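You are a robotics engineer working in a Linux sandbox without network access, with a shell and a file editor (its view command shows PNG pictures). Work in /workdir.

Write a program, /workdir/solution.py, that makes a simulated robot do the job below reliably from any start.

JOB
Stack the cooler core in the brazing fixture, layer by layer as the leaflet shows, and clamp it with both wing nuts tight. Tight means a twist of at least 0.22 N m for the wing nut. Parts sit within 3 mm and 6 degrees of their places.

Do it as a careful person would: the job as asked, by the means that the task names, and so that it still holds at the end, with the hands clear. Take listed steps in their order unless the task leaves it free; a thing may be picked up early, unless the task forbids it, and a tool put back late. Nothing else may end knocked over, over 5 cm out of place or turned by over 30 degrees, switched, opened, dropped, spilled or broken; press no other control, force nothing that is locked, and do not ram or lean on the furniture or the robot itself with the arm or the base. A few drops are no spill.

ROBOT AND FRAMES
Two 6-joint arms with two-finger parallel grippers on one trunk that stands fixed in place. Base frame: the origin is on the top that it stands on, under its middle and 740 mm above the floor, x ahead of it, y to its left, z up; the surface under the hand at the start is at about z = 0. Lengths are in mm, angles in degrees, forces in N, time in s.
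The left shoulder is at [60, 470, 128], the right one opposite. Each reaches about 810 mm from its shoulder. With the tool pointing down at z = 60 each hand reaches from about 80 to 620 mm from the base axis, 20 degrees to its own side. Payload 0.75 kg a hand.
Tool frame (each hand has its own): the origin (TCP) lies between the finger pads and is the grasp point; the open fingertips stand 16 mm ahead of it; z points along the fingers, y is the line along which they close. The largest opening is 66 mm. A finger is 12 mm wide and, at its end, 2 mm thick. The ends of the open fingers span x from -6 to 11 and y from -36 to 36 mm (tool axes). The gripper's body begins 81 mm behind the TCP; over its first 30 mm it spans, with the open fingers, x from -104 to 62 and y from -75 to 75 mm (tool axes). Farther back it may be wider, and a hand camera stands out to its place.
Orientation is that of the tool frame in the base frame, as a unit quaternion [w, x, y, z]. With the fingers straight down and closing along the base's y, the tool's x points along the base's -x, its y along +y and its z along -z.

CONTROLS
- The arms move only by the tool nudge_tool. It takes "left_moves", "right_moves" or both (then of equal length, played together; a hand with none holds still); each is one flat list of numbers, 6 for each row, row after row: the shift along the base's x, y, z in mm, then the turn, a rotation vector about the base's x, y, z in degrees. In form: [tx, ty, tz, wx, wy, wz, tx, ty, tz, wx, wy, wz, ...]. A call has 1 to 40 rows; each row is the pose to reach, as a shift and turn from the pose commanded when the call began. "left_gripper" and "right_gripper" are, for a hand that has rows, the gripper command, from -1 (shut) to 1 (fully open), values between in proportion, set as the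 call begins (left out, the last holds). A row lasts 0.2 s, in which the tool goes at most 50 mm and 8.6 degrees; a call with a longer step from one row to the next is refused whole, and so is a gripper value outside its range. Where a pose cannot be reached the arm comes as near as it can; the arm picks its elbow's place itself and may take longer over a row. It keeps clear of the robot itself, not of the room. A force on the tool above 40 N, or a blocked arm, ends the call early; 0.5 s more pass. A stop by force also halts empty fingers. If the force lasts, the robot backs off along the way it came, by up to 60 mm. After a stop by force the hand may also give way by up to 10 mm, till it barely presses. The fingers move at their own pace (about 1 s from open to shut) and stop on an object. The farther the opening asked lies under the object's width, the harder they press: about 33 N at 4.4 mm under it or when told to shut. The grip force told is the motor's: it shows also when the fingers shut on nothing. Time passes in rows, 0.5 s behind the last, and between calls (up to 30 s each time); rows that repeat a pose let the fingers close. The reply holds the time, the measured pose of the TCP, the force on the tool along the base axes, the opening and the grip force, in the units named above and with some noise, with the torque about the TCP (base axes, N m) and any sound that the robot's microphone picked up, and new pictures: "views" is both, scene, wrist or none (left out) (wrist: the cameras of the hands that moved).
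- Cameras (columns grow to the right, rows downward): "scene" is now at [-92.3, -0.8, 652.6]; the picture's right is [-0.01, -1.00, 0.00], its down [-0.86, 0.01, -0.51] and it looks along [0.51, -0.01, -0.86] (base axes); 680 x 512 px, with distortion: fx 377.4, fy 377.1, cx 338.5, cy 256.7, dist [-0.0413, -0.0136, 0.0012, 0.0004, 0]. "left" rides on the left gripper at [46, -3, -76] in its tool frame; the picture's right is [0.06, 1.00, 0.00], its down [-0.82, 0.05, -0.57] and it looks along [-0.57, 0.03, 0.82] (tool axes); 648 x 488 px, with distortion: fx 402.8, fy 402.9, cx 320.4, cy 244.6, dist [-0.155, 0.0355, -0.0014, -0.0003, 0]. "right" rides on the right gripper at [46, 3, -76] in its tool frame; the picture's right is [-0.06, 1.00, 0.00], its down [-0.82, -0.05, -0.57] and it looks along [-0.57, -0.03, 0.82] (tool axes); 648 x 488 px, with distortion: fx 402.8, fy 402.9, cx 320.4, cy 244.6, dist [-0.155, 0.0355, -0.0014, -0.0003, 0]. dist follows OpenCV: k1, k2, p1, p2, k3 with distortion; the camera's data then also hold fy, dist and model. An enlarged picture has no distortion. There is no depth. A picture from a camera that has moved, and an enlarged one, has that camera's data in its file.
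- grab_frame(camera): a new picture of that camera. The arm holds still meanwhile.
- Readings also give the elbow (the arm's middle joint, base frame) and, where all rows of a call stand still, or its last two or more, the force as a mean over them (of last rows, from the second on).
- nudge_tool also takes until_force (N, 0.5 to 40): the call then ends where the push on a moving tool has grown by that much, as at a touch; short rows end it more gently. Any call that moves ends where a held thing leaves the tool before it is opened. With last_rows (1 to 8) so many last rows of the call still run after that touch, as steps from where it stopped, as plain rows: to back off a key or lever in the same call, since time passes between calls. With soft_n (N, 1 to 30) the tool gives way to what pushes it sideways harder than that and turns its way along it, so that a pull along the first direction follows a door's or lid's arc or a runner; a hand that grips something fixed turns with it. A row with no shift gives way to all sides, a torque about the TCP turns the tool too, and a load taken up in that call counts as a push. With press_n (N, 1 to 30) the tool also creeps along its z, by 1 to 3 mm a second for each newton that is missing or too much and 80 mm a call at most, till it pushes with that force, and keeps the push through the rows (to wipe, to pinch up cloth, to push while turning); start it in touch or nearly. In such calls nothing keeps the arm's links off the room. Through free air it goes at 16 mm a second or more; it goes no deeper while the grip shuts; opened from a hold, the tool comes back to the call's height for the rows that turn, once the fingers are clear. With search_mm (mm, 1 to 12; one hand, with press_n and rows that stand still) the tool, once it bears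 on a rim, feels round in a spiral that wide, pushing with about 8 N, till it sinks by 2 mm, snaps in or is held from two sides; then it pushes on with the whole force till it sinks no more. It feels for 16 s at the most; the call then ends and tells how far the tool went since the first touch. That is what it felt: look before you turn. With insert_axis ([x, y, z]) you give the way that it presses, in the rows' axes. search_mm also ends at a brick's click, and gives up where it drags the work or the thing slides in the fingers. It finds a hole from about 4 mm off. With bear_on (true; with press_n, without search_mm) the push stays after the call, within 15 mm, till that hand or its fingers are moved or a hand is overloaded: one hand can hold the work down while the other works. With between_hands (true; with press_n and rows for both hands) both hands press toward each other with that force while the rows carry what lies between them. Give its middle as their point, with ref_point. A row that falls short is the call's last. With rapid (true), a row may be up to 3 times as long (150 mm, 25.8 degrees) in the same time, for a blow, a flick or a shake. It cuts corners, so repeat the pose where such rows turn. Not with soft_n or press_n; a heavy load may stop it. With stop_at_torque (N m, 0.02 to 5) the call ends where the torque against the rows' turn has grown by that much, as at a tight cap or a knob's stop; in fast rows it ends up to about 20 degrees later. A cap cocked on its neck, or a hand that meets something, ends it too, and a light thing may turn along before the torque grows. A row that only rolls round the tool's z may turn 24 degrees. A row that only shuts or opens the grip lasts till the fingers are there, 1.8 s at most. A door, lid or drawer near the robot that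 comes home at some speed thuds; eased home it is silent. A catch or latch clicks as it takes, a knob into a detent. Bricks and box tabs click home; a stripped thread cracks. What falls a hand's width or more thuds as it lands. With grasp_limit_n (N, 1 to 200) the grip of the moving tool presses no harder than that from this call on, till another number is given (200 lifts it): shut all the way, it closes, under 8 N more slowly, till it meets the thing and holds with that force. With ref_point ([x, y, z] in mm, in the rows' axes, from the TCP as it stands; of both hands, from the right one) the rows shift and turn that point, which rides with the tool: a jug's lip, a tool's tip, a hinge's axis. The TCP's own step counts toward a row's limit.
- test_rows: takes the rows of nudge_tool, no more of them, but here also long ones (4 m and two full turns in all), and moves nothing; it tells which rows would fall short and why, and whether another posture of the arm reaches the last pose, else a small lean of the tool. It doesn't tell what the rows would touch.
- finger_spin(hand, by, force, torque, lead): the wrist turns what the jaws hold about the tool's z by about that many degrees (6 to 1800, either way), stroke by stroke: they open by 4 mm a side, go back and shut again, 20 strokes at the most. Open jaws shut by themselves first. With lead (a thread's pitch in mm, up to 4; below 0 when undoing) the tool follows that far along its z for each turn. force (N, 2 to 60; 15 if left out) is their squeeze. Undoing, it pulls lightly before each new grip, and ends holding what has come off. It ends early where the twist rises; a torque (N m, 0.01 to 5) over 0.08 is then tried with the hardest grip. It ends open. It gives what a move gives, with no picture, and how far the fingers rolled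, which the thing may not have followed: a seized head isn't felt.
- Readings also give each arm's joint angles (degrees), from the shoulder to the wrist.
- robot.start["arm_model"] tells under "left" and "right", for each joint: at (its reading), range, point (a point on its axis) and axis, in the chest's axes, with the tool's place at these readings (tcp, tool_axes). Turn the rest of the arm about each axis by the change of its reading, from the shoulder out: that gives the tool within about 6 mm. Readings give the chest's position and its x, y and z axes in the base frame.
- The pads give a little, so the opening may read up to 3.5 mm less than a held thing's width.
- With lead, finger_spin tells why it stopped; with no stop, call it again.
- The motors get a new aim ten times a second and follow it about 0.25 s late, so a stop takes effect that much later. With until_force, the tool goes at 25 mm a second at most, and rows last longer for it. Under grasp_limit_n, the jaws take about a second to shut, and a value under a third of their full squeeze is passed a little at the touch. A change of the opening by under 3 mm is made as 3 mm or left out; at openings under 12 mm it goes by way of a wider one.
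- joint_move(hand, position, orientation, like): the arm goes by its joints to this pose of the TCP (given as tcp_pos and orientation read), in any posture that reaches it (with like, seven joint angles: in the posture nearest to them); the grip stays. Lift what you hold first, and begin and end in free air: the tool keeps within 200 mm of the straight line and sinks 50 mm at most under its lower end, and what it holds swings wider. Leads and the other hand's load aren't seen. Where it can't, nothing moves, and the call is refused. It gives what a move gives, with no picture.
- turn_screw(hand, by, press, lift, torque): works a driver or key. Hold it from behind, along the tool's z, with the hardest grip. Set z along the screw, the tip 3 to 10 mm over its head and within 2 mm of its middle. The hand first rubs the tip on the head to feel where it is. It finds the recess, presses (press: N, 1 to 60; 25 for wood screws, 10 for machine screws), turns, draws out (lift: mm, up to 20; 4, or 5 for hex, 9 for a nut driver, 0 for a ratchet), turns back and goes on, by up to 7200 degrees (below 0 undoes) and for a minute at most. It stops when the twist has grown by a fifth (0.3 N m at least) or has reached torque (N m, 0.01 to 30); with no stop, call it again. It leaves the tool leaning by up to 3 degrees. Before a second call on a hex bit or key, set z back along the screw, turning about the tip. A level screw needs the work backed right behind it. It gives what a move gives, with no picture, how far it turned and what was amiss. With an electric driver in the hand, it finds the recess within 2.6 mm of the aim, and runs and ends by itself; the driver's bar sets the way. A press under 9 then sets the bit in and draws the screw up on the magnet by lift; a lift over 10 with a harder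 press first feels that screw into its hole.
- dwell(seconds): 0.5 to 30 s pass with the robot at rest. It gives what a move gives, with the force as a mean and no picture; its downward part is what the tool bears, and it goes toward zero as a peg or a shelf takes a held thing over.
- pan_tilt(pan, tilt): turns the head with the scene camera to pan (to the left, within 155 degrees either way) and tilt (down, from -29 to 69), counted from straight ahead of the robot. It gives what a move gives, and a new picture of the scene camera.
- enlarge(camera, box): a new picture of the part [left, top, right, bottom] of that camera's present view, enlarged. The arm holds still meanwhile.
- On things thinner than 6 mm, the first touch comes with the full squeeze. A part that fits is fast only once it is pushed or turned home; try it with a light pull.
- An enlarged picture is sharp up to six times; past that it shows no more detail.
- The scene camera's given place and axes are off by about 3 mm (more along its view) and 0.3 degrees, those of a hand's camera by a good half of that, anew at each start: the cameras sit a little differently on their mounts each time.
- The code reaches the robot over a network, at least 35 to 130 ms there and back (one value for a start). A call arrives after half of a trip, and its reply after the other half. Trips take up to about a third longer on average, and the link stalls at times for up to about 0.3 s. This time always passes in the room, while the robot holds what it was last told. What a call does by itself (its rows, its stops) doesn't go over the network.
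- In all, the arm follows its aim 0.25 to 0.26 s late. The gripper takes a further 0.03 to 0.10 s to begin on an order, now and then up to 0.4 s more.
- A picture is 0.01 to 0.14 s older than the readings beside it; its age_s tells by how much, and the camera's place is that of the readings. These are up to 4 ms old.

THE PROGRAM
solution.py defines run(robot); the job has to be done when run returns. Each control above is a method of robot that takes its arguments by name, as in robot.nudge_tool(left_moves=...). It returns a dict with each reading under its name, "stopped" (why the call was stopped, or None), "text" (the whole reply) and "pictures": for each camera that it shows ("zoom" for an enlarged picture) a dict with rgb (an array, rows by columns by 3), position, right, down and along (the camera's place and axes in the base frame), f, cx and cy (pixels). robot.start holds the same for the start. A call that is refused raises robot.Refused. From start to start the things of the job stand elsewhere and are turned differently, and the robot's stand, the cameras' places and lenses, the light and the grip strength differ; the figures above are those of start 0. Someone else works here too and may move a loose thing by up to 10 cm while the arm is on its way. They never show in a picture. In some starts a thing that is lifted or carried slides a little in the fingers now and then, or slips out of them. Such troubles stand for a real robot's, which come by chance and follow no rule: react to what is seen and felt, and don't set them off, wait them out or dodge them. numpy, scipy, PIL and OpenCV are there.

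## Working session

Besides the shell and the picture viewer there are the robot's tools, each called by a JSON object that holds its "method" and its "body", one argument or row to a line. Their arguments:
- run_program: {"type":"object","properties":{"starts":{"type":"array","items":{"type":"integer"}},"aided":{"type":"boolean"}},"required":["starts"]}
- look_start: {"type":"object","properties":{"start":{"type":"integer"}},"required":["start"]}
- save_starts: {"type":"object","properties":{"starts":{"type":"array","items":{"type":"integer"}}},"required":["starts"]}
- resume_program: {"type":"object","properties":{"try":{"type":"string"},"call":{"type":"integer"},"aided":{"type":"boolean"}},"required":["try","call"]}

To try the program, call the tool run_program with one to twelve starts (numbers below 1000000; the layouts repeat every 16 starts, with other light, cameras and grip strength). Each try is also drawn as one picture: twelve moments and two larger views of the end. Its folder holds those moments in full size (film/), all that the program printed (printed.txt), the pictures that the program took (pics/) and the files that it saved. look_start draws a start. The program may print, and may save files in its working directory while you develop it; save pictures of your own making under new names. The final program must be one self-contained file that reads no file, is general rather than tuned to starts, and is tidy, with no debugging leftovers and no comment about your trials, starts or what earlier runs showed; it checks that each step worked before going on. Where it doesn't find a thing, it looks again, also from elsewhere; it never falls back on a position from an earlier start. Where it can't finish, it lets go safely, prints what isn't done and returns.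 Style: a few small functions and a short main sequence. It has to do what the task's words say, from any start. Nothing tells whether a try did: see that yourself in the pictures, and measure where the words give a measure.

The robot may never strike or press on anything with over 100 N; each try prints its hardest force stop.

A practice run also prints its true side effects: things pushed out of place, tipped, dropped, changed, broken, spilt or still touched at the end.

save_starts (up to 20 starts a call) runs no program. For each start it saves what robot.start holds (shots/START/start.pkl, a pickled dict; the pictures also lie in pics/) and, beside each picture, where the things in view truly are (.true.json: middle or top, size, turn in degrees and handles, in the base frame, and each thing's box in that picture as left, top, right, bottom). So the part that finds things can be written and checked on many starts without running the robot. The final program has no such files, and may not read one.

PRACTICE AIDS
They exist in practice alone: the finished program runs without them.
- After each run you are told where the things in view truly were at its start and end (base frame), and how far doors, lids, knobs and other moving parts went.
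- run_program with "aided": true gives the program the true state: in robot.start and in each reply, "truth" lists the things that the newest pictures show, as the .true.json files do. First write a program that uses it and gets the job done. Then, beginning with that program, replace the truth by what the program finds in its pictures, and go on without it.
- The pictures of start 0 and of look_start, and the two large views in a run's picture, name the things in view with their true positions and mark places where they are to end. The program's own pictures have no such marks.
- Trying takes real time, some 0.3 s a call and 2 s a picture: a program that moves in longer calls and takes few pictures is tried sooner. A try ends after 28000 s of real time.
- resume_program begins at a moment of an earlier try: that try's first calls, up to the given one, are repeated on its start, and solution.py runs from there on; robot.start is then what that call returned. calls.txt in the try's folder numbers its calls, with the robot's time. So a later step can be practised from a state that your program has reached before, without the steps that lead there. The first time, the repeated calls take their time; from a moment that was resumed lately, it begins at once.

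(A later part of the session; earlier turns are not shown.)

```bash
cd /workdir; wc -l src/*; cat src/70_handling.py
```

```text
   90 src/10_geometry.py
  140 src/20_shapes.py
  222 src/30_vision.py
  228 src/40_survey.py
   97 src/45_hunt.py
  334 src/50_arm.py
  240 src/60_bench.py
  309 src/70_handling.py
   98 src/80_nuts.py
   73 src/90_main.py
 1831 total


# ---------------------------------------------------------------- taking, carrying and leaving things

def approach(bench, arm, pose):
    """Brings a hand to travelling height near a pose, with the other arm out of the way."""
    for other in bench.arms:
        if other is not arm:
            other.park()
    arm.travel(bench.hover(arm, pose))


def lower(arm, goal, pace=8, within=2, slack=3.5, push=0, **options):
    """Goes down to a pose, bearing down harder while that brings it nearer; it may end up to slack mm above it.

    Gives the push that it took to get there.
    """
    short = np.inf
    for _ in range(4):
        arm.glide(goal, pace, push=push, **options)
        before, short = short, arm.pose[2, 3] - goal[2, 3]
        if short < within:
            return push
        blocked = push > 2 and before - short < 0.7
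        push += short / -(arm.chain.motion(arm.joints)[1][2] @ arm.sag(arm.joints))
        if blocked or push > 8:
            break
    if short > max(within + 1.5, slack):
        raise Trouble(f'the {arm.hand} hand met something {short:.0f} mm too early')
    return 0


def rise(bench, arm, height):
    """Goes straight up as far as the arm reaches, to that height at most, and then to travelling height."""
    for lift in np.arange(height - arm.pose[2, 3], 3, -5):
        if arm.joints_for(raised(arm.pose, lift), arm.joints) is not None:
            arm.glide(raised(arm.pose, lift), 15)
            break
    hover = bench.hover(arm, arm.pose)
    if arm.joints_for(hover, arm.joints) is None:
        hover = pointing_down(*hover[:3, 3], yaw_of(hover @ DOWN))
    arm.glide(hover)
    arm.jump(arm.aim)


def look_at(bench, arm, thing, hold):
    """Brings the open hand close over a thing, and gives the thing as the hand's camera sees it."""
    approach(bench, arm, raised(thing.pose @ hold.pose, LOOK_HEIGHT))
    arm.take_bearings(bench.landmarks())
    seen, others = copy(thing), [other for other in bench.things if other is not thing]
    doubt = spread(4, 4, 1 if thing.sure else 3, 0.3, 0.3, 3) if lies_flat(thing.pose) else ASTRAY
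    for _ in range(3):
        aimed = seen.pose
        lower(arm, raised(aimed @ hold.pose, LOOK_HEIGHT), 25, 6, **arm.jaws(FULL_GAP))
        if locate(arm.picture(), seen, doubt, others) is None:
            raise Trouble(f'the {thing.kind} is not where it was')
        if np.abs(step_between(aimed, seen.pose)[[0, 1, 5]]).max() < 4:
            break
    return seen


def sort_plates(bench):
    """Tells the thick plates from the thin sheets by how high their tops lie on the rack."""
    if set(ON_RACK) & set(missing(bench.things)):
        raise Trouble('one of the plates is not to be seen')
    plates, tops = [thing for thing in bench.things if thing.kind in ON_RACK], []
    for plate in plates:
        plan = bench.plan(plate, plate.pose, plate.pose)
        if plan.arm is None:
            raise Trouble('no arm reaches one of the plates')
        plate.pose = plan.start
        seen = look_at(bench, plan.arm, plate, plan.hold)
        tops.append(seen.pose[2, 3] + seen.size[2])
        plate.pose = flat(*seen.pose[:2, 3], RACK_TOP, yaw_of(seen.pose))
        rise(bench, plan.arm, 0)
    for kind, k in zip(sorted(plate.kind for plate in plates), np.argsort(tops)[::-1]):
        plates[k].kind, plates[k].sure = kind, True
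    bench.before = bench.overview()


def take(bench, plan):
    """Grips a thing; the jaws centre and square it."""
    thing, arm, hold = plan.thing, plan.arm, plan.hold
    thing.pose = plan.start
    arm.tried += [plan.start @ hold.pose, plan.end @ hold.pose]
    goal = look_at(bench, arm, thing, hold).pose @ hold.pose
    arm.glide(raised(goal, 18), **arm.jaws(hold.opening))
    lower(arm, goal, slack=7 if thing.kind in ON_RACK else 4)
    arm.trim(raised(goal, max(arm.pose[2, 3] - goal[2, 3], 0)), 1, 3, push=0)
    arm.set_gap(0, grasp_limit_n=GRIPS[thing.kind][1])
    if not -6 < arm.gap - hold.width < 2:
        raise Trouble(f'the jaws closed to {arm.gap:.0f} mm on the {thing.kind}')
    arm.hold, arm.grip = hold, moved(np.eye(4), step_between(arm.pose, goal) * (1, 0, 1, 0, 1, 0)) @ inverse(hold.pose)
    if plan.sliding:
        arm.glide(raised(plan.end @ inverse(arm.grip), 1), 10, push=0)
    for view in bench.before if not thing.astray else ():
        view.cover(apply(inverse(view.pose) @ thing.pose, thing.shape.points), 3)
    arm.held, thing.astray = thing, False


def check_grip(arm):
    """Measures by the hand's camera how the held thing sits in the fingers. Gives the view and the doubt left."""
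    thing, view = arm.held, arm.picture()
    thing.pose = arm.pose @ arm.grip
    closer = copy(view)
    closer.open = view.open | (thing.kind == 'short bar')  # its ends, at the fingers, tell how far off it is
    doubt = locate(closer, thing, spread(3, 1, 2, 0.7, 3, 0.7), must_tell=[int(thing.size[0] > 100)])
    if doubt is None:
        raise Trouble(f'the {thing.kind} does not show between the fingers')
    arm.grip = inverse(arm.pose) @ thing.pose
    return view, doubt


def check_aim(bench, arm):
    """Measures the held thing against the fixture: a long one from the head, a short one from the hand."""
    thing, error = arm.held, spread([0.8] * 3, [0.15] * 3)
    if thing.kind in CRESTS:
        seen = Thing(thing.kind, arm.pose @ arm.grip)
        locate(arm.hide_in(bench.close_up()), seen, spread(3, 1.5, 1, 1, 1, 1.5))
        arm.grip = arm.grip @ flat(x=step_between(arm.pose @ arm.grip, seen.pose)[0])
        return
    view, doubt = check_grip(arm)
    if thing.size[0] > 100:
        locate(arm.hide_in(bench.close_up()), thing, doubt + error)
    else:
        seen = Thing('fixture', bench.fixture.pose)
        locate(view, seen, error, [thing, *bench.stack()])
        thing.pose = bench.fixture.pose @ inverse(seen.pose) @ thing.pose
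    arm.grip = inverse(arm.pose) @ thing.pose


def let_go(bench, arm, height):
    """Stops pushing, opens the fingers a little and draws the hand away upward."""
    arm.follow([arm.joints], push=arm.held.weight / 2)
    thing, arm.held = arm.held, None
    thing.pose = arm.pose @ arm.grip
    arm.set_gap(arm.gap + 11)
    rise(bench, arm, height)


def set_down(bench, arm, spot, sliding=False):
    """Leaves the held thing on the table or the rack."""
    thing, goal = arm.held, spot @ inverse(arm.grip)
    if not sliding:
        approach(bench, arm, raised(goal, LOOK_HEIGHT))
        lower(arm, raised(goal, LOOK_HEIGHT), 25, 6)
        lower(arm, goal, slack=20)
    let_go(bench, arm, goal[2, 3] + LOOK_HEIGHT)
    thing.pose = thing.home = flat(*thing.pose[:2, 3], spot[2, 3], yaw_of(thing.pose))


def put_back(bench, arm):
    """Leaves the held thing where it came from, or else on a free spot."""
    thing, heights = arm.held, bench.heights(without=arm.held)
    spots = [pose for spot in (thing.home, *bench.free_spots(thing)[:100:5]) for pose in both_ways(spot)]
    set_down(bench, arm, min(spots, key=lambda spot: max(bench.effort(arm, arm.hold, spot, LOOK_HEIGHT, heights, 0), 8)))


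def track_down(bench, thing):
    """Finds a thing that got away: roughly by what has changed in the head's pictures, then from a hand as well."""
    evidence, ground = [changes(*pair) for pair in zip(bench.overview(), bench.before)], bench.heights(thing, 0)
    middle = hunt(thing, evidence, ground, thing.pose[:3, 3], 100)[:3, 3]
    views = [bench.head.close_up(middle + block(1, 1, 0) * (max(thing.size) + 40))]
    arm = min(bench.arms, key=lambda arm: arm.stretch(frame(middle) @ DOWN))
    for yaw in (-50, -140):
        approach(bench, arm, flat(*middle, yaw * arm.side) @ pointing_down(-60, 0, 0))
        views.append(arm.picture())
    pose = hunt(thing, evidence + [features(view, thing) for view in views], ground, middle, 40)
    others = [(other.shape, other.pose, 0) for other in bench.things if other is not thing]

    def scene(view):
        return lambda x: [(shape, inverse(view.pose) @ place, weight)
                          for shape, place, weight in [(thing.shape, moved(pose, x), 1), *others]]
    fit = Fit([(view, scene(view)) for view in views], spread(1, 1, 0.5, 0.1, 0.1, 1) if lies_flat(pose) else ASTRAY / 4)
    if fit.quality() < 0.45:
        raise Trouble(f'the {thing.kind} is not to be found')
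    thing.pose = pose if thing.kind in CRESTS else moved(pose, fit.x)


def fetch(bench, kind, goal, clearance):
    """Takes the handiest thing of a kind in a grip that suits the goal, by way of another spot if need be.

    Gives the arm, and the goal turned the way round that suits it.
    """
    if not bench.loose(kind):
        raise Trouble(f'no {kind} is to be seen')
    direct = plan = min((bench.plan(thing, thing.pose, goal, clearance) for thing in bench.loose(kind)), key=first)
    for relay in (relay for thing in bench.loose(kind) if direct.cost > 5 for relay in bench.relays(thing)):
        if relay.cost + 4 < plan.cost:
            cost = relay.cost + 4 + bench.plan(relay.thing, relay.end, goal, clearance).cost
            plan = min(plan, relay._replace(cost=cost), key=first)
    if plan.arm is None:
        raise Trouble(f'no arm can bring the {kind} to its place')
    take(bench, plan)
    if not plan.sliding:
        rise(bench, plan.arm, plan.arm.pose[2, 3] + LOOK_HEIGHT)
    if plan is direct:
        return plan.arm, plan.end
    set_down(bench, plan.arm, plan.end, plan.sliding)
    return fetch(bench, kind, goal, clearance)


# ---------------------------------------------------------------- the stack

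Part = namedtuple('Part', 'kind place way', defaults=[(0, 0), [(0, 0, 0)]])  # in the fixture's frame, on its layer

# First a bar, then the fin, which is brought up to it, then the other bar into the room that is left.
WIDE = [Part('short bar', (75, 0), [(74.5, 0, 1)]),
        Part('wide fin', (1, 0), [(-5.6, 0, 2), (3.5, 0, 1)]),
        Part('short bar', (-75, 0), [(-74.2, 0, 14), (-77.5, 0, 12), (-77, 0, 3), (-75.5, 0, 1)])]
NARROW = [Part('long bar', (0, 22), [(0, 21.5, 1)]),
          Part('narrow fin', (0, -7.5), [(0, -7.5, 0.5)]),
          Part('long bar', (0, -22), [(0, -21.2, 15), (0, -22.8, 12), (0, -22.5, 1)])]
# The top parts are eased to and fro, off the shoulders below the studs' threads.
TOP_PLATE = [Part('thick plate', way=[(0, 0, 16), (2, 0, 14), (-2, 0, 11), (0, 0, 0)])]
GRAPHITE = [Part('graphite block', way=[(0, 0, 11), (2, 0, 9), (-2, 0, 6), (0, 0, 0)])]
CLAMP = [Part('pressure bar', way=[(0, 0, 0), (1.5, 0, 0), (0, 1.5, 0), (-1.5, 0, 0), (0, -1.5, 0), (0, 0, 0)])]
SHEET = [Part('thin sheet')]
LAYERS = [[Part('thick plate')], WIDE, SHEET, NARROW, SHEET, WIDE, TOP_PLATE, GRAPHITE, CLAMP]


def line_up(bench, arm, pose):
    """Brings the held thing to a pose just over the studs, and makes sure by the cameras that it is there."""
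    approach(bench, arm, pose @ inverse(arm.grip))
    if arm.held.kind not in CRESTS:
        check_grip(arm)
    arm.reach(pose @ inverse(arm.grip))
    for _ in range(4):
        check_aim(bench, arm)
        error = step_between(pose, arm.pose @ arm.grip)
        arm.trim(pose @ inverse(arm.grip))
        if np.abs(error[[0, 1, 5]] * (1, 1, 1.5)).max() < 1.2:
            return
    raise Trouble(f'the {arm.held.kind} does not come to rest over its place')


def lies_at(thing, place):
    """Whether a thing's pose, either way round, is as near to its place as the cameras can tell."""
    limits = [4.5 if length <= 10 else 2.8 for length in thing.size[:2]] + [2.5, 6, 3, 4]
    if thing.kind in CRESTS:
        limits[1] = 8
    return any((np.abs(step_between(place, pose)) < limits).all() for pose in both_ways(thing.pose))


def point_at(bench, thing, place, shifts):
    """Leads shut fingers, turned as if to grip a thing at a place, through some shifts from there. Gives the arm."""
    plan, push = bench.plan(thing, place, place), 0
    if plan.arm is None:
        raise Trouble(f'no arm reaches the {thing.kind} in the fixture')
    poses = [frame(place[:3, :3] @ shift) @ plan.start @ plan.hold.pose for shift in shifts]
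    approach(bench, plan.arm, poses[0])
    lower(plan.arm, poses[0], 25, 6, **plan.arm.jaws(0))
    for pose in poses[1:]:
        push = lower(plan.arm, pose, 4, slack=5, push=push)
    return plan.arm


def push_fin_home(bench, level):
    """Pushes the narrow fin up to the first long bar."""
    fin = next(thing for thing in bench.stack() if thing.kind == 'narrow fin')
    middle = bench.fixture.pose @ flat(0, 0, level + 1)
    arm = point_at(bench, fin, middle, [(0, -34, 20), (0, -34, 0), (0, -25, 0), (0, -15, 0), (0, -22, 2)])
    rise(bench, arm, STUD_TOP + 25)
    fin.pose = middle @ flat(0, 1, -1)


def drag_bar(bench, bar, place):
    """Draws a long bar lengthwise to its place with the fingertips on its top."""
    arm = point_at(bench, bar, place, [(0, 0, 25), (0, 0, 9)])
    arm.glide(raised(arm.pose, -3.5), 2, push=3)
    arm.trim(frame(-step_between(place, bar.pose)[0] * place[:3, 0]) @ arm.pose, 0.5, push=3)
    rise(bench, arm, STUD_TOP + 25)


def lay_in(bench, part, level):
    """Brings a part and lowers it, along the points of its way, onto the layer whose top is at that level."""
    crowded = part is NARROW[-1]  # the fin leaves no room for a finger, so the bar drops the last bit
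    if crowded:
        push_fin_home(bench, level)
    planned = bench.fixture.pose @ flat(*part.way[0][:2], level + 4 - min(GRIPS[part.kind][0], 0))
    arm, entry = fetch(bench, part.kind, planned, STUD_TOP + 1 - level)
    thing, turn, push = arm.held, inverse(planned) @ entry, 0
    line_up(bench, arm, raised(entry, STUD_TOP + 1 - level))
    lowest = max(0, (9.7 if crowded else 0.7) - apply(inverse(arm.grip), FINGER[[0, 4]])[:, 2].min())
    for count, (x, y, z) in enumerate(part.way):
        pose = bench.fixture.pose @ flat(x, y, level + max(z, lowest)) @ turn @ inverse(arm.grip)
        push = lower(arm, pose, 3 if count else 8, slack=3.5 if crowded else 5.5, push=push)
        if part.kind in ('short bar', 'long bar') and count in (0, len(part.way) - 1):
            arm.trim(pose, 0.8, 3, push=push)
    let_go(bench, arm, STUD_TOP + 25)
    return thing


def stack_part(bench, part, level):
    """Lays a part in its place and checks by the head camera that it lies there, unless it has dropped right into it."""
    spot = flat(*part.place, level)
    dropped_in = next((thing for thing in bench.loose(part.kind) if lies_at(thing, bench.fixture.pose @ spot)), None)
    thing = dropped_in or lay_in(bench, part, level)
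    thing.astray, thing.pose = True, bench.fixture.pose @ spot
    for drags_left in range(3 * (part.kind == 'long bar'), -1, -1):
        views, screens = bench.overview(), [*bench.stack(), bench.fixture]
        place = bench.fixture.pose @ spot
        shows = locate(views[1], thing, spread(2 + drags_left, 2, 1, 1, 1, 1.5), screens) is not None
        if not (drags_left and shows and abs(step_between(place, thing.pose)[0]) > 1.8):
            break
        drag_bar(bench, thing, place)
    if not (dropped_in or shows and lies_at(thing, place)):
        raise Trouble(f'the {part.kind} does not lie in its place')
    bench.before, thing.pose, thing.stacked, thing.astray = views, place, True, False
```

```bash
cd /workdir; cat src/90_main.py src/60_bench.py
```

```text
# ---------------------------------------------------------------- the job

TRIES = 9


def withdraw(bench):
    """Draws both hands back and lays down what one still holds."""
    for arm in bench.arms:
        if arm.held is None and 3 < arm.gap < FULL_GAP - 4:
            arm.set_gap(arm.gap + 11)
        if arm.pose[2, 3] < TRAVEL_HEIGHT - 10 or arm.halted:
            rise(bench, arm, STUD_TOP + 25)
        if arm.held:
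            put_back(bench, arm)
    for arm in bench.arms:
        arm.park()


def recover(bench):
    """Clears the hands and finds out anew where everything lies."""
    withdraw(bench)
    for thing in bench.things:
        if thing.astray:
            track_down(bench, thing)
    if bench.fixture:
        bench.overview()
        bench.survey()
        bench.look_around()


def persist(bench, step, *details):
    """Tries a step again and again, with a new look at the table after each failure. Tells whether it worked."""
    for arm in bench.arms:
        arm.tried = []
    for attempt in range(TRIES):
        try:
            if attempt:
                recover(bench)
            step(bench, *details)
            return True
        except (Trouble, bench.robot.Refused) as trouble:
            print(f'Trouble: {trouble}.')
    return False


def job():
    """The steps in their order, each with its name."""
    yield 'find the things', Bench.set_up
    yield 'sort the plates', sort_plates
    level = BASE_TOP
    for number, layer in enumerate(LAYERS, 1):
        for part in layer:
            yield f'lay a {part.kind} in layer {number}', stack_part, part, level
        level += SIZES[part.kind][2]
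    yield 'put the right wing nut on', put_nut_on, STUD_X
    yield 'put the left wing nut on', put_nut_on, -STUD_X
    yield 'run the right wing nut down', tighten_nut, STUD_X, level, SNUG
    yield 'tighten the left wing nut', tighten_nut, -STUD_X, level, TIGHT
    yield 'tighten the right wing nut', tighten_nut, STUD_X, level, TIGHT
    yield 'check the left wing nut again', tighten_nut, -STUD_X, level, TIGHT


def run(robot):
    bench, steps = Bench(robot), list(job())
    while steps and persist(bench, *steps[0][1:]):
        steps.pop(0)
    persist(bench, withdraw)
    if steps:
        print(f'Giving up. Not done: {"; ".join(step[0] for step in steps)}.')
    else:
        print('The core is stacked and both wing nuts are tight.')


# ---------------------------------------------------------------- the bench, and where a hand fits

TRAVEL_HEIGHT, LOOK_HEIGHT = 140, 30
MOST_STRAIN = 11.8  # N m that a shoulder surely lifts
SPARE = np.array([7, 7, 4, 7, 7, 7])  # degrees that a plan leaves to each joint's limit
HALF_TURN = flat(yaw=180)


def both_ways(pose):
    return pose, pose @ HALF_TURN


def lattice(corners, spacing):
    """Points all through a body that is given by its eight corners."""
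    points = np.reshape(corners, (2, 2, 2, 3)).astype(float)
    for axis in range(3):
        ends = np.moveaxis(points, axis, 0)
        count = int(np.linalg.norm(ends[1] - ends[0], axis=-1).max() / spacing[axis]) + 2
        points = np.moveaxis(np.linspace(ends[0], ends[1], count), 0, axis)
    return points.reshape(-1, 3)


FINGER_POINTS = np.vstack([lattice(FINGER, (6, 6, 3)), lattice(KNUCKLE, (7, 7, 30))])
BODY_POINTS = np.vstack([lattice(HAND_CAMERA, (7, 7, 30)), lattice(HAND_BODY, (8, 8, 90))])


class Hold:
    """A way to grip a thing: the tool's pose in its frame, the width between the jaws, and what it costs."""

    def __init__(self, kind, offset, lean, roll=0, shallow=False, crosswise=False, leeway=12):
        self.width = SIZES[kind][not crosswise]
        self.opening = min(self.width + (8 if kind == 'narrow fin' else 14), FULL_GAP)
        roll *= np.degrees(np.arcsin(7.5 / self.opening))
        height = (4.3 if roll else -2 if shallow else GRIPS[kind][0]) + 5.15 * abs(np.sin(np.radians(lean)))
        self.pose = (flat(yaw=90 * crosswise) @ frame((offset, 0, height), (roll, 0, 0))
                     @ pointing_down(0, 0, 0, 0, lean) @ frame(-TIP))
        self.cost = (lean / 10) ** 2 + (offset / leeway) ** 2 + 6 * bool(roll) + 2 * shallow + crosswise


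def holds(thing, rough, sliding):
    """The holds that suit the fixture, or also rougher ones that only serve to bring a thing nearer; cheapest first."""
    kind, farthest = thing.kind, 70 if sliding else 60 if rough and (thing.astray or thing.weight < 0.5) else 20
    leeway = 40 if sliding else 7 if kind == 'pressure bar' else 12 if farthest == 20 else 20
    offsets = {'wing nut': [0], 'short bar': [-3, 3]}.get(kind, np.linspace(-farthest, farthest, 7 if farthest == 60 else 5))
    leans = range(-40, 41, 5) if rough else [0] if kind == 'wing nut' else range(-25, 26, 5)
    rolls = (0, -1, 1) if rough and kind not in ON_RACK else [0]
    found = [Hold(kind, *choice, leeway=leeway) for choice in product(offsets, leans, rolls, {False, kind in ON_RACK})]
    if rough and kind == 'short bar':
        found += [Hold(kind, offset, lean, crosswise=True) for offset, lean in product((0, -18, 18), leans)]
    return sorted(found, key=lambda hold: hold.cost)


Plan = namedtuple('Plan', 'cost thing arm hold start end sliding', defaults=[None] * 6)


class Bench:
    """The robot, the things of the job, and a map of how high everything stands."""

    def __init__(self, robot):
        self.robot, self.arms = robot, [Arm(robot, hand) for hand in ('left', 'right')]
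        self.head, self.things, self.fixture, self.frame, self.before = None, [], None, None, None
        self.unknown, self.room = np.zeros(MAP_SIZE), np.full(MAP_SIZE, np.inf)

    def set_up(self):
        """Maps the table and ties both arms to that map."""
        for arm in self.arms:
            arm.park()
            if not any(arm.find_mount(picture) for picture in arm.first_pictures()):
                raise Trouble(f'the {arm.hand} camera does not show its fingers')
        self.head, self.things, self.fixture = Head(self.robot), [], None
        views = self.head.tiles()
        self.head.level(views, take_stock(TopView(views), []))
        self.survey(views)
        if 'fixture' in missing(self.things):
            raise Trouble('the fixture is not to be seen')
        self.fixture = next(thing for thing in self.things if thing.kind == 'fixture')
        if self.fixture.pose[0, 1] < 0:
            self.fixture.pose = self.fixture.pose @ HALF_TURN
        self.frame = apply(self.fixture.pose, self.fixture.shape.points)
        locate(self.close_up(), self.fixture, spread(1, 1, 0.3, 0.05, 0.05, 0.5))
        for arm in self.arms:
            self.calibrate(arm)

    def survey(self, views=None):
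        """Maps the table anew with both arms out of the way."""
        for arm in self.arms:
            arm.park()
        top = TopView(views or self.head.tiles())
        self.things = take_stock(top, [thing for thing in self.things if thing.stacked or thing.astray
                                       or thing is self.fixture or top.likeness(thing.kind, thing.pose) > 0.6])
        self.unknown = np.minimum(grown(top.tallest_unknown(), 2), np.maximum(self.unknown, 25 if self.fixture else 200))
        self.room = cv2.distanceTransform((np.maximum(self.unknown, self.heights()) < 100).astype(np.uint8),
                                          cv2.DIST_L2, 5)

    def look_around(self):
        """Looks from above, with the hands' cameras, for the things that the head does not show."""
        for arm in self.arms:
            for x, y, yaw in ((200, 330, 0), (420, 400, 0), (480, 150, 0), (250, 30, 0), (330, 300, -180)):
                pose = pointing_down(x, y * arm.side, 220, yaw * arm.side, 15)
                if missing(self.things) and arm.joints_for(pose, spare=SPARE) is not None:
                    arm.travel(pose)
                    take_stock(TopView([arm.picture()]), self.things)
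            arm.park()

    def close_up(self):
        return self.head.close_up(apply(self.fixture.pose, self.fixture.shape.points))

    def overview(self):
        """The table and the fixture, in the same two pictures each time. Notes where the fixture has got to."""
        for arm in self.arms:
            arm.park()
        views, seen = [self.head.picture(), self.head.close_up(self.frame)], copy(self.fixture)
        if locate(views[1], seen, spread(8, 8, 0.05, 0.02, 0.02, 4), self.stack()) is None:
            raise Trouble('the fixture is not where it was')
        shift = seen.pose @ inverse(self.fixture.pose)
        if np.linalg.norm(step_between(self.fixture.pose, seen.pose) * (1, 1, 0, 0, 0, 1.5)) > 1.2:
            for thing in (self.fixture, *self.stack()):
                thing.pose = shift @ thing.pose
        return views

    def calibrate(self, arm):
        """Lets an arm take its bearings from several sides."""
        (x, y), side = self.fixture.pose[:2, 3], arm.side
        matched = 0
        for place in [(x, y + 130 * side, 230, -90 * side, 0), (x + 140, 200 * side, 200, 0, 0),
                      (x + 30, 330 * side, 180, -90 * side, -15), (x, y + 50 * side, 150, -90 * side, 10),
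                      (x + 120, 170 * side, 160, -150 * side, 0), (x + 170, 280 * side, 160, -40 * side, 15)]:
            if arm.joints_for(pointing_down(*place), spare=SPARE) is not None:
                arm.travel(pointing_down(*place))
                matched += arm.take_bearings(self.landmarks())
        arm.park()
        if matched < 3:
            raise Trouble(f'the {arm.hand} arm did not find its bearings')

    def landmarks(self):
        return [thing for thing in self.things if thing.sure and not thing.astray]

    def stack(self):
        return [thing for thing in self.things if thing.stacked]

    def loose(self, kind):
        """The things of a kind that are yet to be stacked; only those that got away, if there are any."""
        things = [thing for thing in self.things if thing.kind == kind and not thing.stacked]
        return [thing for thing in things if thing.astray] or things

    def heights(self, without=None, sunk=8):
        """The map of the robot and the known things. The base and the stack are sunk, as the fingers touch their tops."""
        bodies, base = [post(x, y, ring) for x, y, rings in ROBOT for ring in rings], SHAPES['fixture'].bodies[0]
        for thing in self.things:
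            if thing is not without:
                bodies += [apply(raised(thing.pose, -sunk * (thing.stacked or body is base)), body)
                           for body in thing.shape.bodies]
        heights = np.zeros(MAP_SIZE, np.float32)
        for body in sorted(bodies, key=lambda body: body[:, 2].max()):
            paint(heights, body, body[:, 2].max())
        return grown(heights, 2 if sunk else 0)

    def hover(self, arm, pose):
        """The nearest pose at travelling height, within reach, where the hand has room to turn."""
        shifts = np.array([(x, y, TRAVEL_HEIGHT - pose[2, 3]) for x, y in product(range(-200, 201, 10), repeat=2)])
        poses = np.repeat(pose[None], len(shifts), 0)
        poses[:, :3, 3] += shifts
        fine = (arm.stretch(poses) < 590) & (self.room[cells(poses[:, :3, 3] - 90 * pose[:3, 2])] > 135)
        return poses[np.argmin(np.linalg.norm(shifts, axis=1) + 1e3 * ~fine)]

    def overhang(self, hold, place):
        """A fine for fingers that stand over the fin beside a short bar's place."""
        bar, finger = apply(inverse(self.fixture.pose), [place[:3, 3], apply(place @ hold.pose, TIP - (0, 0, 9))])
        return 5 * max(0, 77.5 - abs(finger[0])) * (np.hypot(abs(bar[0]) - 75, bar[1]) < 2)

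    def effort(self, arm, hold, place, rise, heights, weight):
        """What it costs an arm to come down on a place with a weight, the last part straight; inf if it can't."""
        pose = place @ hold.pose
        high = raised(pose, rise)
        if max(arm.stretch(pose), arm.stretch(high)) > 603:
            return np.inf
        hover = self.hover(arm, high)
        postures = [arm.joints_for(p, spare=SPARE) for p in (pose, high, hover)]
        if (any(joints is None or arm.strain(joints, weight) > MOST_STRAIN for joints in postures)
                or np.ptp(postures, axis=0).max() > 100):
            return np.inf
        hand = np.vstack([BODY_POINTS, *on_jaws(FINGER_POINTS, hold.opening)])
        way = [apply(high, hand) + share * (hover - high)[:3, 3] for share in np.linspace(0, 1, 6)]
        points = np.array([apply(pose, hand), *way])
        known, unknown = (ground[cells(points)] > np.maximum(points[..., 2] - 3, 0)
                          for ground in (heights, self.unknown))
        if known[:, :len(BODY_POINTS)].any() or points[0, :, 2].min() < -3.5 or points[0, :len(BODY_POINTS), 2].min() < 5:
            return np.inf
        for x, y, rings in ROBOT:
            inward = np.r_[(x, y) - apply(pose, (0, 0, -75))[:2], 0]
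            distance = np.linalg.norm(inward)
            if distance < rings[0][1] + 100 and arm.meets_body([hover, *frame(inward * 6 / distance) @ [high, raised(pose, -8)]]):
                return np.inf
        straight = max(0, 45 - min(joints[ELBOW] for joints in postures[:2])) / 15
        repeats = sum(np.linalg.norm(row_between(tried, pose)) < 8 for tried in arm.tried)
        touches = 30 * known.any() + known.sum() + 4 * unknown.any() + unknown.sum() / 50
        return straight ** 2 + 2 * repeats + touches + self.overhang(hold, place)

    def plan(self, thing, start, goal, rise=LOOK_HEIGHT, rough=False, sliding=False):
        """The cheapest way to carry or slide a thing between two poses."""
        best, heights, weight = Plan(np.inf), self.heights(without=thing), 0 if sliding else thing.weight
        for hold, arm in product(holds(thing, rough, sliding), self.arms):
            if hold.cost >= best.cost:
                break
            starts = [(self.effort(arm, hold, pose, LOOK_HEIGHT, heights, weight), pose) for pose in both_ways(start)]
            if hold.cost + min(map(first, starts)) < best.cost:
                ends = [(self.effort(arm, hold, pose, rise, heights, weight), pose) for pose in both_ways(goal)]
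                for (taking, taken), (leaving, left) in (zip if sliding else product)(starts, ends):
                    best = min(best, Plan(hold.cost + taking + leaving, thing, arm, hold, taken, left, sliding), key=first)
        return best

    def bare(self, thing, margin):
        """A test of whether a thing would have bare table round it at a pose."""
        taken = grown(np.uint8(np.maximum(self.unknown, self.heights(without=thing)) > 0), margin)
        outline = lattice(block(*thing.size), (10, 10, 99))
        return lambda pose: not taken[cells(apply(pose, outline))].any()

    def free_spots(self, thing):
        """Bare places on the table for a thing, those that both arms reach best coming first."""
        spots = [flat(x, y, 0, yaw) for x, y, yaw in product(range(160, 480, 20), range(-300, 301, 20), (0, 45, 90, 135))]
        return sorted(filter(self.bare(thing, 16), spots), key=lambda spot: max(arm.stretch(spot @ DOWN) for arm in self.arms))

    def slides(self, thing):
        """Places to which a thing can be slid over bare table, as near to each arm as may be."""
        bare, spots = self.bare(thing, 6), []
        for step in circle(0, 0, 0, 10):
            spots += takewhile(bare, (frame(step * count) @ thing.pose for count in range(1, 21)))
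        return [spot for arm in self.arms
                for spot in sorted(spots, key=lambda spot: max(arm.stretch(spot @ DOWN), 440))[:9:4]]

    def relays(self, thing):
        """Plans that only bring a thing to a handier place."""
        if thing.weight > 2:
            yield from (self.plan(thing, thing.pose, spot, rough=True, sliding=True) for spot in self.slides(thing))
        if thing.astray:
            yield self.plan(thing, thing.pose, thing.home, rough=True)
        if thing.kind != 'thin sheet':
            yield from (self.plan(thing, thing.pose, spot, rough=True) for spot in self.free_spots(thing)[:40:5])
```

```bash
cd /workdir; cat src/30_vision.py; cat dev/e40.py dev/e42.py dev/e43.py
```

```text
# ---------------------------------------------------------------- fitting edges in pictures

def grown(image, by):
    return cv2.dilate(image, cv2.getStructuringElement(cv2.MORPH_ELLIPSE, (2 * by + 1,) * 2))


def softened(maps, tolerance):
    """Maps that also answer up to some pixels beside what they show."""
    return np.stack([cv2.GaussianBlur(grown(m, int(tolerance / 2)), (0, 0), tolerance / 2) for m in maps])


class View:
    """One picture with its lens and the camera's pose as the robot tells it."""

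    def __init__(self, picture):
        self.image = cv2.GaussianBlur(picture['rgb'].astype(np.float32), (0, 0), 0.6)
        self.size = np.array(self.image.shape[1::-1])
        self.focal = np.array([picture['f'], picture.get('fy', picture['f'])])
        self.centre = np.array([picture['cx'], picture['cy']])
        self.lens = picture.get('dist', [0] * 5)
        self.pose = from_axes([picture['right'], picture['down'], picture['along']], picture['position'])
        self.open = np.ones(self.image.shape[:2], np.uint8)
        rows = self.image[::4]
        self.grain = np.median(np.linalg.norm(rows[:, 2:] - rows[:, :-2], axis=2) / (rows[:, 1:-1].mean(2) + 25))

    def pixels(self, points):
        """Where points of the camera's frame show."""
        x, y = np.moveaxis(np.clip(points[..., :2] / np.maximum(points[..., 2:], 1), -1.4, 1.4), -1, 0)
        k1, k2, p1, p2, _ = self.lens
        r2 = x * x + y * y
        gain = 1 + k1 * r2 + k2 * r2 * r2 + 2 * p1 * y + 2 * p2 * x
        return np.stack([x * gain + p2 * r2, y * gain + p1 * r2], -1) * self.focal + self.centre

    def margin(self, pixels):
        return np.minimum(pixels, self.size - 1 - pixels).min(-1)

    def sees(self, pixels):
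        seen = self.margin(pixels) > 4
        seen[seen] = self.open[tuple(pixels[seen].round().astype(int).T[::-1])] > 0
        return seen

    def colours(self, pixels):
        return cv2.remap(self.image, pixels.astype(np.float32), None, cv2.INTER_LINEAR,
                         borderMode=cv2.BORDER_REPLICATE)

    def cover(self, points, rim):
        """Marks the image of a convex body, and a rim round it, as hidden."""
        ahead = points[points[:, 2] > 5]
        if len(ahead) > 2:
            hull = cv2.convexHull(self.pixels(ahead).round().astype(np.int32))
            cv2.fillConvexPoly(self.open, hull, 0)
            cv2.polylines(self.open, [hull], True, 0, 2 * rim)

    def edge_maps(self):
        """How much of an edge each pixel shows, for eight directions across it."""
        tone = np.log(self.image + 25)
        gx, gy = cv2.Sobel(tone, -1, 1, 0, scale=1 / 8), cv2.Sobel(tone, -1, 0, 1, scale=1 / 8)
        xx, xy, yy = [cv2.GaussianBlur((a * b).sum(2), (0, 0), 0.8) for a, b in ((gx, gx), (gx, gy), (gy, gy))]
        maps = []
        for angle in np.arange(8) * np.pi / 8:
            c, s = float(np.cos(angle)), float(np.sin(angle))
            across = c * c * xx + 2 * c * s * xy + s * s * yy
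            strength = np.sqrt(np.maximum(4 * across - 3 * (xx + yy), 0))
            maps.append(np.clip((strength - 0.012) / 0.05, 0, 1) * self.open)
        return maps

    def nearest_edges(self, pixels, normals, reach):
        """Along each normal: how far off the likeliest edge lies, and how clear it is."""
        steps = np.arange(-reach - 1, reach + 1.01, 0.5)
        lines = pixels[:, None] + steps[:, None] * normals[:, None]
        aside = normals[:, None, ::-1] * (1, -1)
        profile = sum(self.colours(lines + offset * aside) for offset in (-2, 0, 2)) / 3
        slope = np.linalg.norm(profile[:, 2:] - profile[:, :-2], axis=2) / (profile.mean((1, 2))[:, None] + 25)
        before, at, after, steps = slope[:, :-2], slope[:, 1:-1], slope[:, 2:], steps[2:-2]
        merit = ((at >= before) & (at > after)) * np.minimum(at, 0.12) * np.exp(-1.4 * (steps / reach) ** 2)
        best = np.arange(len(pixels)), merit.argmax(1)
        before, at, after = before[best], at[best], after[best]
        fine = 0.25 * np.clip((before - after) / np.minimum(before - 2 * at + after, -1e-6), -1, 1)
        return steps[best[1]] + fine, np.clip((at - min(self.grain, 0.04)) / 0.04, 0, 1) * (merit[best] > 0)


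def expected_edges(view, scene, x, spacing):
    """The edge points that a scene should show: pixels, normals, derivatives by x, and whose they are.

    scene(x) lists (shape, pose in the camera's frame, weight); a weight of 0 only hides the others.
    """
    items = scene(x)
    own, owner, tangents = [], [], []
    for k, (shape, pose, weight) in enumerate(items):
        if weight:
            eye = inverse(pose)[:3, 3]
            points, along = shape.outline(eye, spacing / weight * max(np.linalg.norm(eye), 90) / view.focal[0])
            own.append(points)
            owner.append(np.full(len(points), k))
            tangents.append(along @ pose[:3, :3].T)
    own, owner, tangents = np.vstack(own), np.concatenate(owner), np.vstack(tangents)

    def in_camera(items):
        poses = np.array([pose for _, pose, _ in items])[owner]
        return np.einsum('nij,nj->ni', poses[:, :3, :3], own) + poses[:, :3, 3]

    points = in_camera(items)
    seen = view.sees(view.pixels(points)) & (points[:, 2] > 20)
    for shape, pose, _ in items:
        back = inverse(pose)
        seen[seen] = ~shape.hides(back[:3, 3], apply(back, points[seen]))
    own, owner, points = own[seen], owner[seen], points[seen]
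    pixels = view.pixels(points)
    normals = (view.pixels(points + 0.1 * tangents[seen]) - pixels)[:, ::-1] * (-1, 1)
    normals /= np.linalg.norm(normals, axis=1, keepdims=True) + 1e-9
    slopes = np.stack([(view.pixels(in_camera(scene(x + step))) - pixels) / 0.01 for step in np.eye(len(x)) / 100], -1)
    return pixels, normals, slopes, owner


def search(view, scene, prior, tolerances=(12, 8, 5, 3, 2)):
    """A rough fit from afar: many guesses at x, the best of which breed while the tolerance shrinks."""
    size = len(prior)
    pixels, normals, slopes, _ = expected_edges(view, scene, np.zeros(size), 8)
    if len(pixels) < 10:
        return np.zeros(size)
    random = np.random.default_rng(0)
    some = random.permutation(len(pixels))[:300]
    pixels, normals, slopes = pixels[some], normals[some], slopes[some]
    direction = np.round(np.arctan2(normals[:, 1], normals[:, 0]) / np.pi * 8).astype(int) % 8
    stiffness, effect = np.linalg.inv(prior), np.einsum('nij,nik->jk', slopes, slopes) / len(slopes)
    guesses = random.normal(size=(4000, size)) @ np.linalg.cholesky(prior).T * 1.3
    sharp = view.edge_maps()
    for tolerance in tolerances:
        maps = softened(sharp, tolerance)
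        jitter = np.linalg.cholesky(np.linalg.inv(effect * size / tolerance ** 2 + 4 * stiffness))
        for _ in range(2):
            shifts = (guesses @ slopes.reshape(-1, size).T).reshape(len(guesses), -1, 2)
            at = np.clip(pixels + shifts + 0.5, 0, view.size - 1).astype(int)
            merit = maps[direction, at[..., 1], at[..., 0]].mean(1) - 0.003 * (guesses @ stiffness * guesses).sum(1)
            best = guesses[np.argsort(-merit)[:80]]
            guesses = np.vstack([best, np.repeat(best, 20, 0) + random.normal(size=(1600, size)) @ jitter.T])
    return best[0]


class Fit:
    """The x, drawn toward 0 by its prior covariance, that lays scenes on the edges of their views."""

    def __init__(self, shots, prior, guess=None, reaches=(5, 3, 3)):
        self.x = np.zeros(len(prior)) if guess is None else guess
        stiffness = np.linalg.inv(prior)
        for reach in reaches:
            rows = [self.measure(view, scene, reach) for view, scene in shots]
            slopes, offsets, clear, self.owner = (np.concatenate(part) for part in zip(*rows))
            step = np.zeros(len(prior))
            for _ in range(6):
                weights = clear / (1 + ((offsets - slopes @ step) / (0.3 * reach)) ** 2) ** 2 / 4
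                information = slopes.T @ (slopes * weights[:, None]) + stiffness
                step = np.linalg.solve(information, slopes.T @ (weights * offsets) - stiffness @ self.x)
            self.x = self.x + step
        self.covariance = np.linalg.inv(information)
        self.matched, self.slopes = clear * (np.abs(offsets - slopes @ step) < 0.6 * reach), slopes

    def measure(self, view, scene, reach):
        pixels, normals, slopes, owner = expected_edges(view, scene, self.x, 7)
        offsets, clear = view.nearest_edges(pixels, normals, reach) if len(pixels) else (owner, owner)
        return np.einsum('ni,nij->nj', normals, slopes), offsets, clear, owner

    def quality(self, item=None):
        """The share of the expected edges that were found, of all items or of one."""
        mine = self.matched if item is None else self.matched[self.owner == item]
        return mine.sum() / max(len(mine), 12)

    def support(self, unknowns):
        """The least share that was found of the edges that tell one of these unknowns."""
        telling = self.slopes[:, unknowns] ** 2
        return (self.matched @ telling / (telling.sum(0) + 1)).min()


def crest_match(view, kind, pose, doubt):
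    """Shifts a fin in its plane till its crests cover the bright stripes that show. Gives how well, and the pose."""
    (axis, count), size = CRESTS[kind], SIZES[kind]
    order, cell = [axis, 1 - axis, 2], size[axis] / (count + 0.5) / 12
    comb = np.zeros((12 * count - 11, round(size[1 - axis] / cell)), np.float32)
    comb[::12] = 1
    across, along = ((np.arange(length + 80) - (length + 79) / 2) * cell for length in comb.shape)
    points = np.stack(np.broadcast_arrays(across[:, None], along, size[2]), -1)[..., order]
    pixels = view.pixels(apply(inverse(view.pose) @ pose, points))
    tone, seen = np.log(view.colours(pixels).mean(2) + 25), view.sees(pixels)
    stripes = cv2.dilate(tone - (np.roll(tone, 6, 0) + np.roll(tone, -6, 0)) / 2, np.ones((3, 1))) * seen
    usual = np.maximum(cv2.dilate(cv2.blur(cv2.dilate(stripes, np.ones((13, 1))), (15, 25)), np.ones((25, 25))), 0.1)
    merit = cv2.matchTemplate(np.float32((np.clip(stripes / usual, 0, 1) - 0.35) * seen), comb, cv2.TM_CCORR)
    merit /= 0.65 * max((seen[40:-40, 40:-40] * comb).sum(), comb.sum() / 4)
    shifts = (np.indices(merit.shape).reshape(2, -1).T[:, order[:2]] - 40) * cell
    merit = merit.ravel() - 0.002 * (shifts ** 2 / np.diag(doubt)[:2]).sum(1)
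    return merit.max(), pose @ flat(*shifts[merit.argmax()])


def locate_fin(view, fin, doubt):
    """Corrects a fin's pose in its plane by its crests, whose edges are too alike to fit. Tells whether it shows."""
    merit, pose = max((crest_match(view, fin.kind, fin.pose @ flat(yaw=yaw), doubt)
                       for yaw in np.arange(-10, 10.1, 0.5) if yaw ** 2 <= 4 * doubt[5, 5]), key=first)
    if merit > 0.35:
        fin.pose = pose
    return merit > 0.35


def locate(view, thing, doubt, screens=(), must_tell=(0, 1), guesses=None, least=0.45):
    """Corrects a thing's pose, or the best of several guesses at it, by a view.

    Gives the doubt that is left, or None if the thing doesn't show there.
    """
    if thing.kind in CRESTS and (lies_flat(thing.pose) or not thing.astray):
        return doubt if locate_fin(view, thing, doubt) else None
    back = inverse(view.pose)
    screens = [(other.shape, back @ other.pose, 0) for other in screens if other is not thing]

    def fitted(pose):
        def scene(x):
            return [(thing.shape, back @ moved(pose, x), 1), *screens]
        fits = [Fit([(view, scene)], doubt, guess) for guess in (search(view, scene, doubt), None)]
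        return max(fits, key=Fit.quality), pose
    fit, pose = max(map(fitted, guesses or [thing.pose]), key=lambda entry: entry[0].quality())
    if fit.quality() < least or fit.support(must_tell) < 0.25:
        return None
    thing.pose = moved(pose, fit.x)
    return fit.covariance
from d import *
from e34 import state,_unpack
import collections,multiprocessing as mp
cv2.setNumThreads(1)
def cases(run):
    prev=set(); out=[]
    for f in sorted(glob.glob(run+'/state_*.z'),key=lambda f:int(f.split('_')[-1][:-2])):
        if any(k in f for k in('hunt','trouble','tighten','end')): continue
        D,th,fx=state(f); st=[t for t in th if t.stacked and t.kind!='wing nut']
        key=lambda t:(t.kind,tuple(np.round(step_between(fx.pose,t.pose)[:3]/3)))
        new=[t for t in st if key(t) not in prev]; prev={key(t) for t in st}
        if len(new)==1:
            v=_unpack(D['before'][1]); v.open[:]=1; out.append((run[-12:],len(st),new[0],[t for t in st if t is not new[0]]+[fx],v,fx))
    return out
if __name__=='__main__':
    C=[c for run in sorted(glob.glob('/workdir/runs/043_*')+glob.glob('/workdir/runs/039_*')+glob.glob('/workdir/runs/035_*')) for c in cases(run)]
    for c in C: c[4].image=c[4].image.astype(np.uint8)
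    pickle.dump(C,open('/tmp/checks.pkl','wb')); print(collections.Counter(c[2].kind for c in C))
from d import *
np.set_printoptions(precision=1,suppress=True,linewidth=200)
C=pickle.load(open('/tmp/checks.pkl','rb')); R=[]; ims=[]
def far_edge(view,pose,x):
    ys=np.arange(20,40,.5)
    points=np.stack(np.broadcast_arrays(np.arange(-4.5,4.6,.5)[:,None]+x,ys,10),-1)
    tone=np.log(view.colours(view.pixels(apply(inverse(view.pose)@pose,points))).mean(2)+25)
    prof=tone.std(0)
    return ys[np.argmax(np.cumsum(prof-prof[:10].mean()/2))]
for run,n,t,scr,v,fx in C:
    if t.kind!='wide fin': continue
    v.image=v.image.astype(np.float32)
    e=[far_edge(v,t.pose,x) for x in (-62,-35,0,35,62)]
    R.append((e[-1]-e[0],run,n,np.array(e)))
    if run in('043_start230','035_start209','035_start219','039_start225','043_start226'):
        ys,xs=np.meshgrid(np.arange(42,15,-.25),np.arange(-85,85,.25),indexing='ij')
        ims.append(np.clip(255*(v.colours(v.pixels(apply(inverse(v.pose)@t.pose,np.dstack([xs,ys,xs*0+10]))))/255)**.8,0,255).astype(np.uint8))
R.sort(key=first)
for r in R[:5]+R[-6:]: print('%.1f'%r[0],*r[1:])
mont(ims,2)
from d import *
import collections,multiprocessing as mp
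np.set_printoptions(precision=2,suppress=True,linewidth=200)
cv2.setNumThreads(1)
C=pickle.load(open('/tmp/checks.pkl','rb'))
def fitq(v,t,scr,pose,doubt):
    back=inverse(v.pose); S=[(o.shape,back@o.pose,0) for o in scr]
    scene=lambda x:[(t.shape,back@moved(pose,x),1),*S]
    f=max((Fit([(v,scene)],doubt,g) for g in (search(v,scene,doubt),None)),key=Fit.quality)
    return f.quality(),f.support([0,1]),step_between(t.pose,moved(pose,f.x))
def one(i):
    run,n,t,scr,v,fx=C[i]; v.image=v.image.astype(np.float32)
    if t.kind in('short bar','long bar'):
        ax=int(t.kind=='long bar'); d=spread(2+3*ax,2,1,1,1,1.5)
        return run,n,t.kind,[fitq(v,t,scr,t.pose@frame(np.eye(3)[ax]*s),d) for s in (0,-8,8)]
    if t.kind not in CRESTS: return run,n,t.kind,[fitq(v,t,scr,t.pose,spread(1,.5,3,2,2,.3))]
if __name__=='__main__':
    R=[r for r in mp.Pool(2).map(one,range(len(C))) if r]; pickle.dump(R,open('/tmp/r.pkl','wb'))
    for k in('short bar','long bar'):
        ax=int(k=='long bar'); rows=[]
        for run,n,kind,F in R:
            if kind==k:
                rival=max([f for f in F[1:] if abs(f[2][ax])>4.5] or [(0,0,np.zeros(6))],key=first); rows.append((F[0][0]-rival[0],run,n,F[0],rival))
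        rows.sort(key=first); print(k)
        for r in rows[:7]: print('  %.2f'%r[0],r[1],r[2],'q %.2f s %.2f'%r[3][:2],r[3][2][:3],'rival q %.2f s %.2f'%r[4][:2],r[4][2][:3])
        print('  lowest s',np.sort([r[3][1] for r in rows])[:8],'lowest q',np.sort([r[3][0] for r in rows])[:8])
    for k in('thick plate','thin sheet','graphite block','pressure bar'):
        rows=[(run,n,F[0]) for run,n,kind,F in R if kind==k]; X=np.array([r[2][2] for r in rows if not(r[0]=='043_start230' and r[1]>12)])
        print(k,'mean',X.mean(0),'max',np.abs(X).max(0),'q',np.sort([r[2][0] for r in rows])[:3],[r[2][2] for r in rows if r[0]=='043_start230' and r[1]>12])
```

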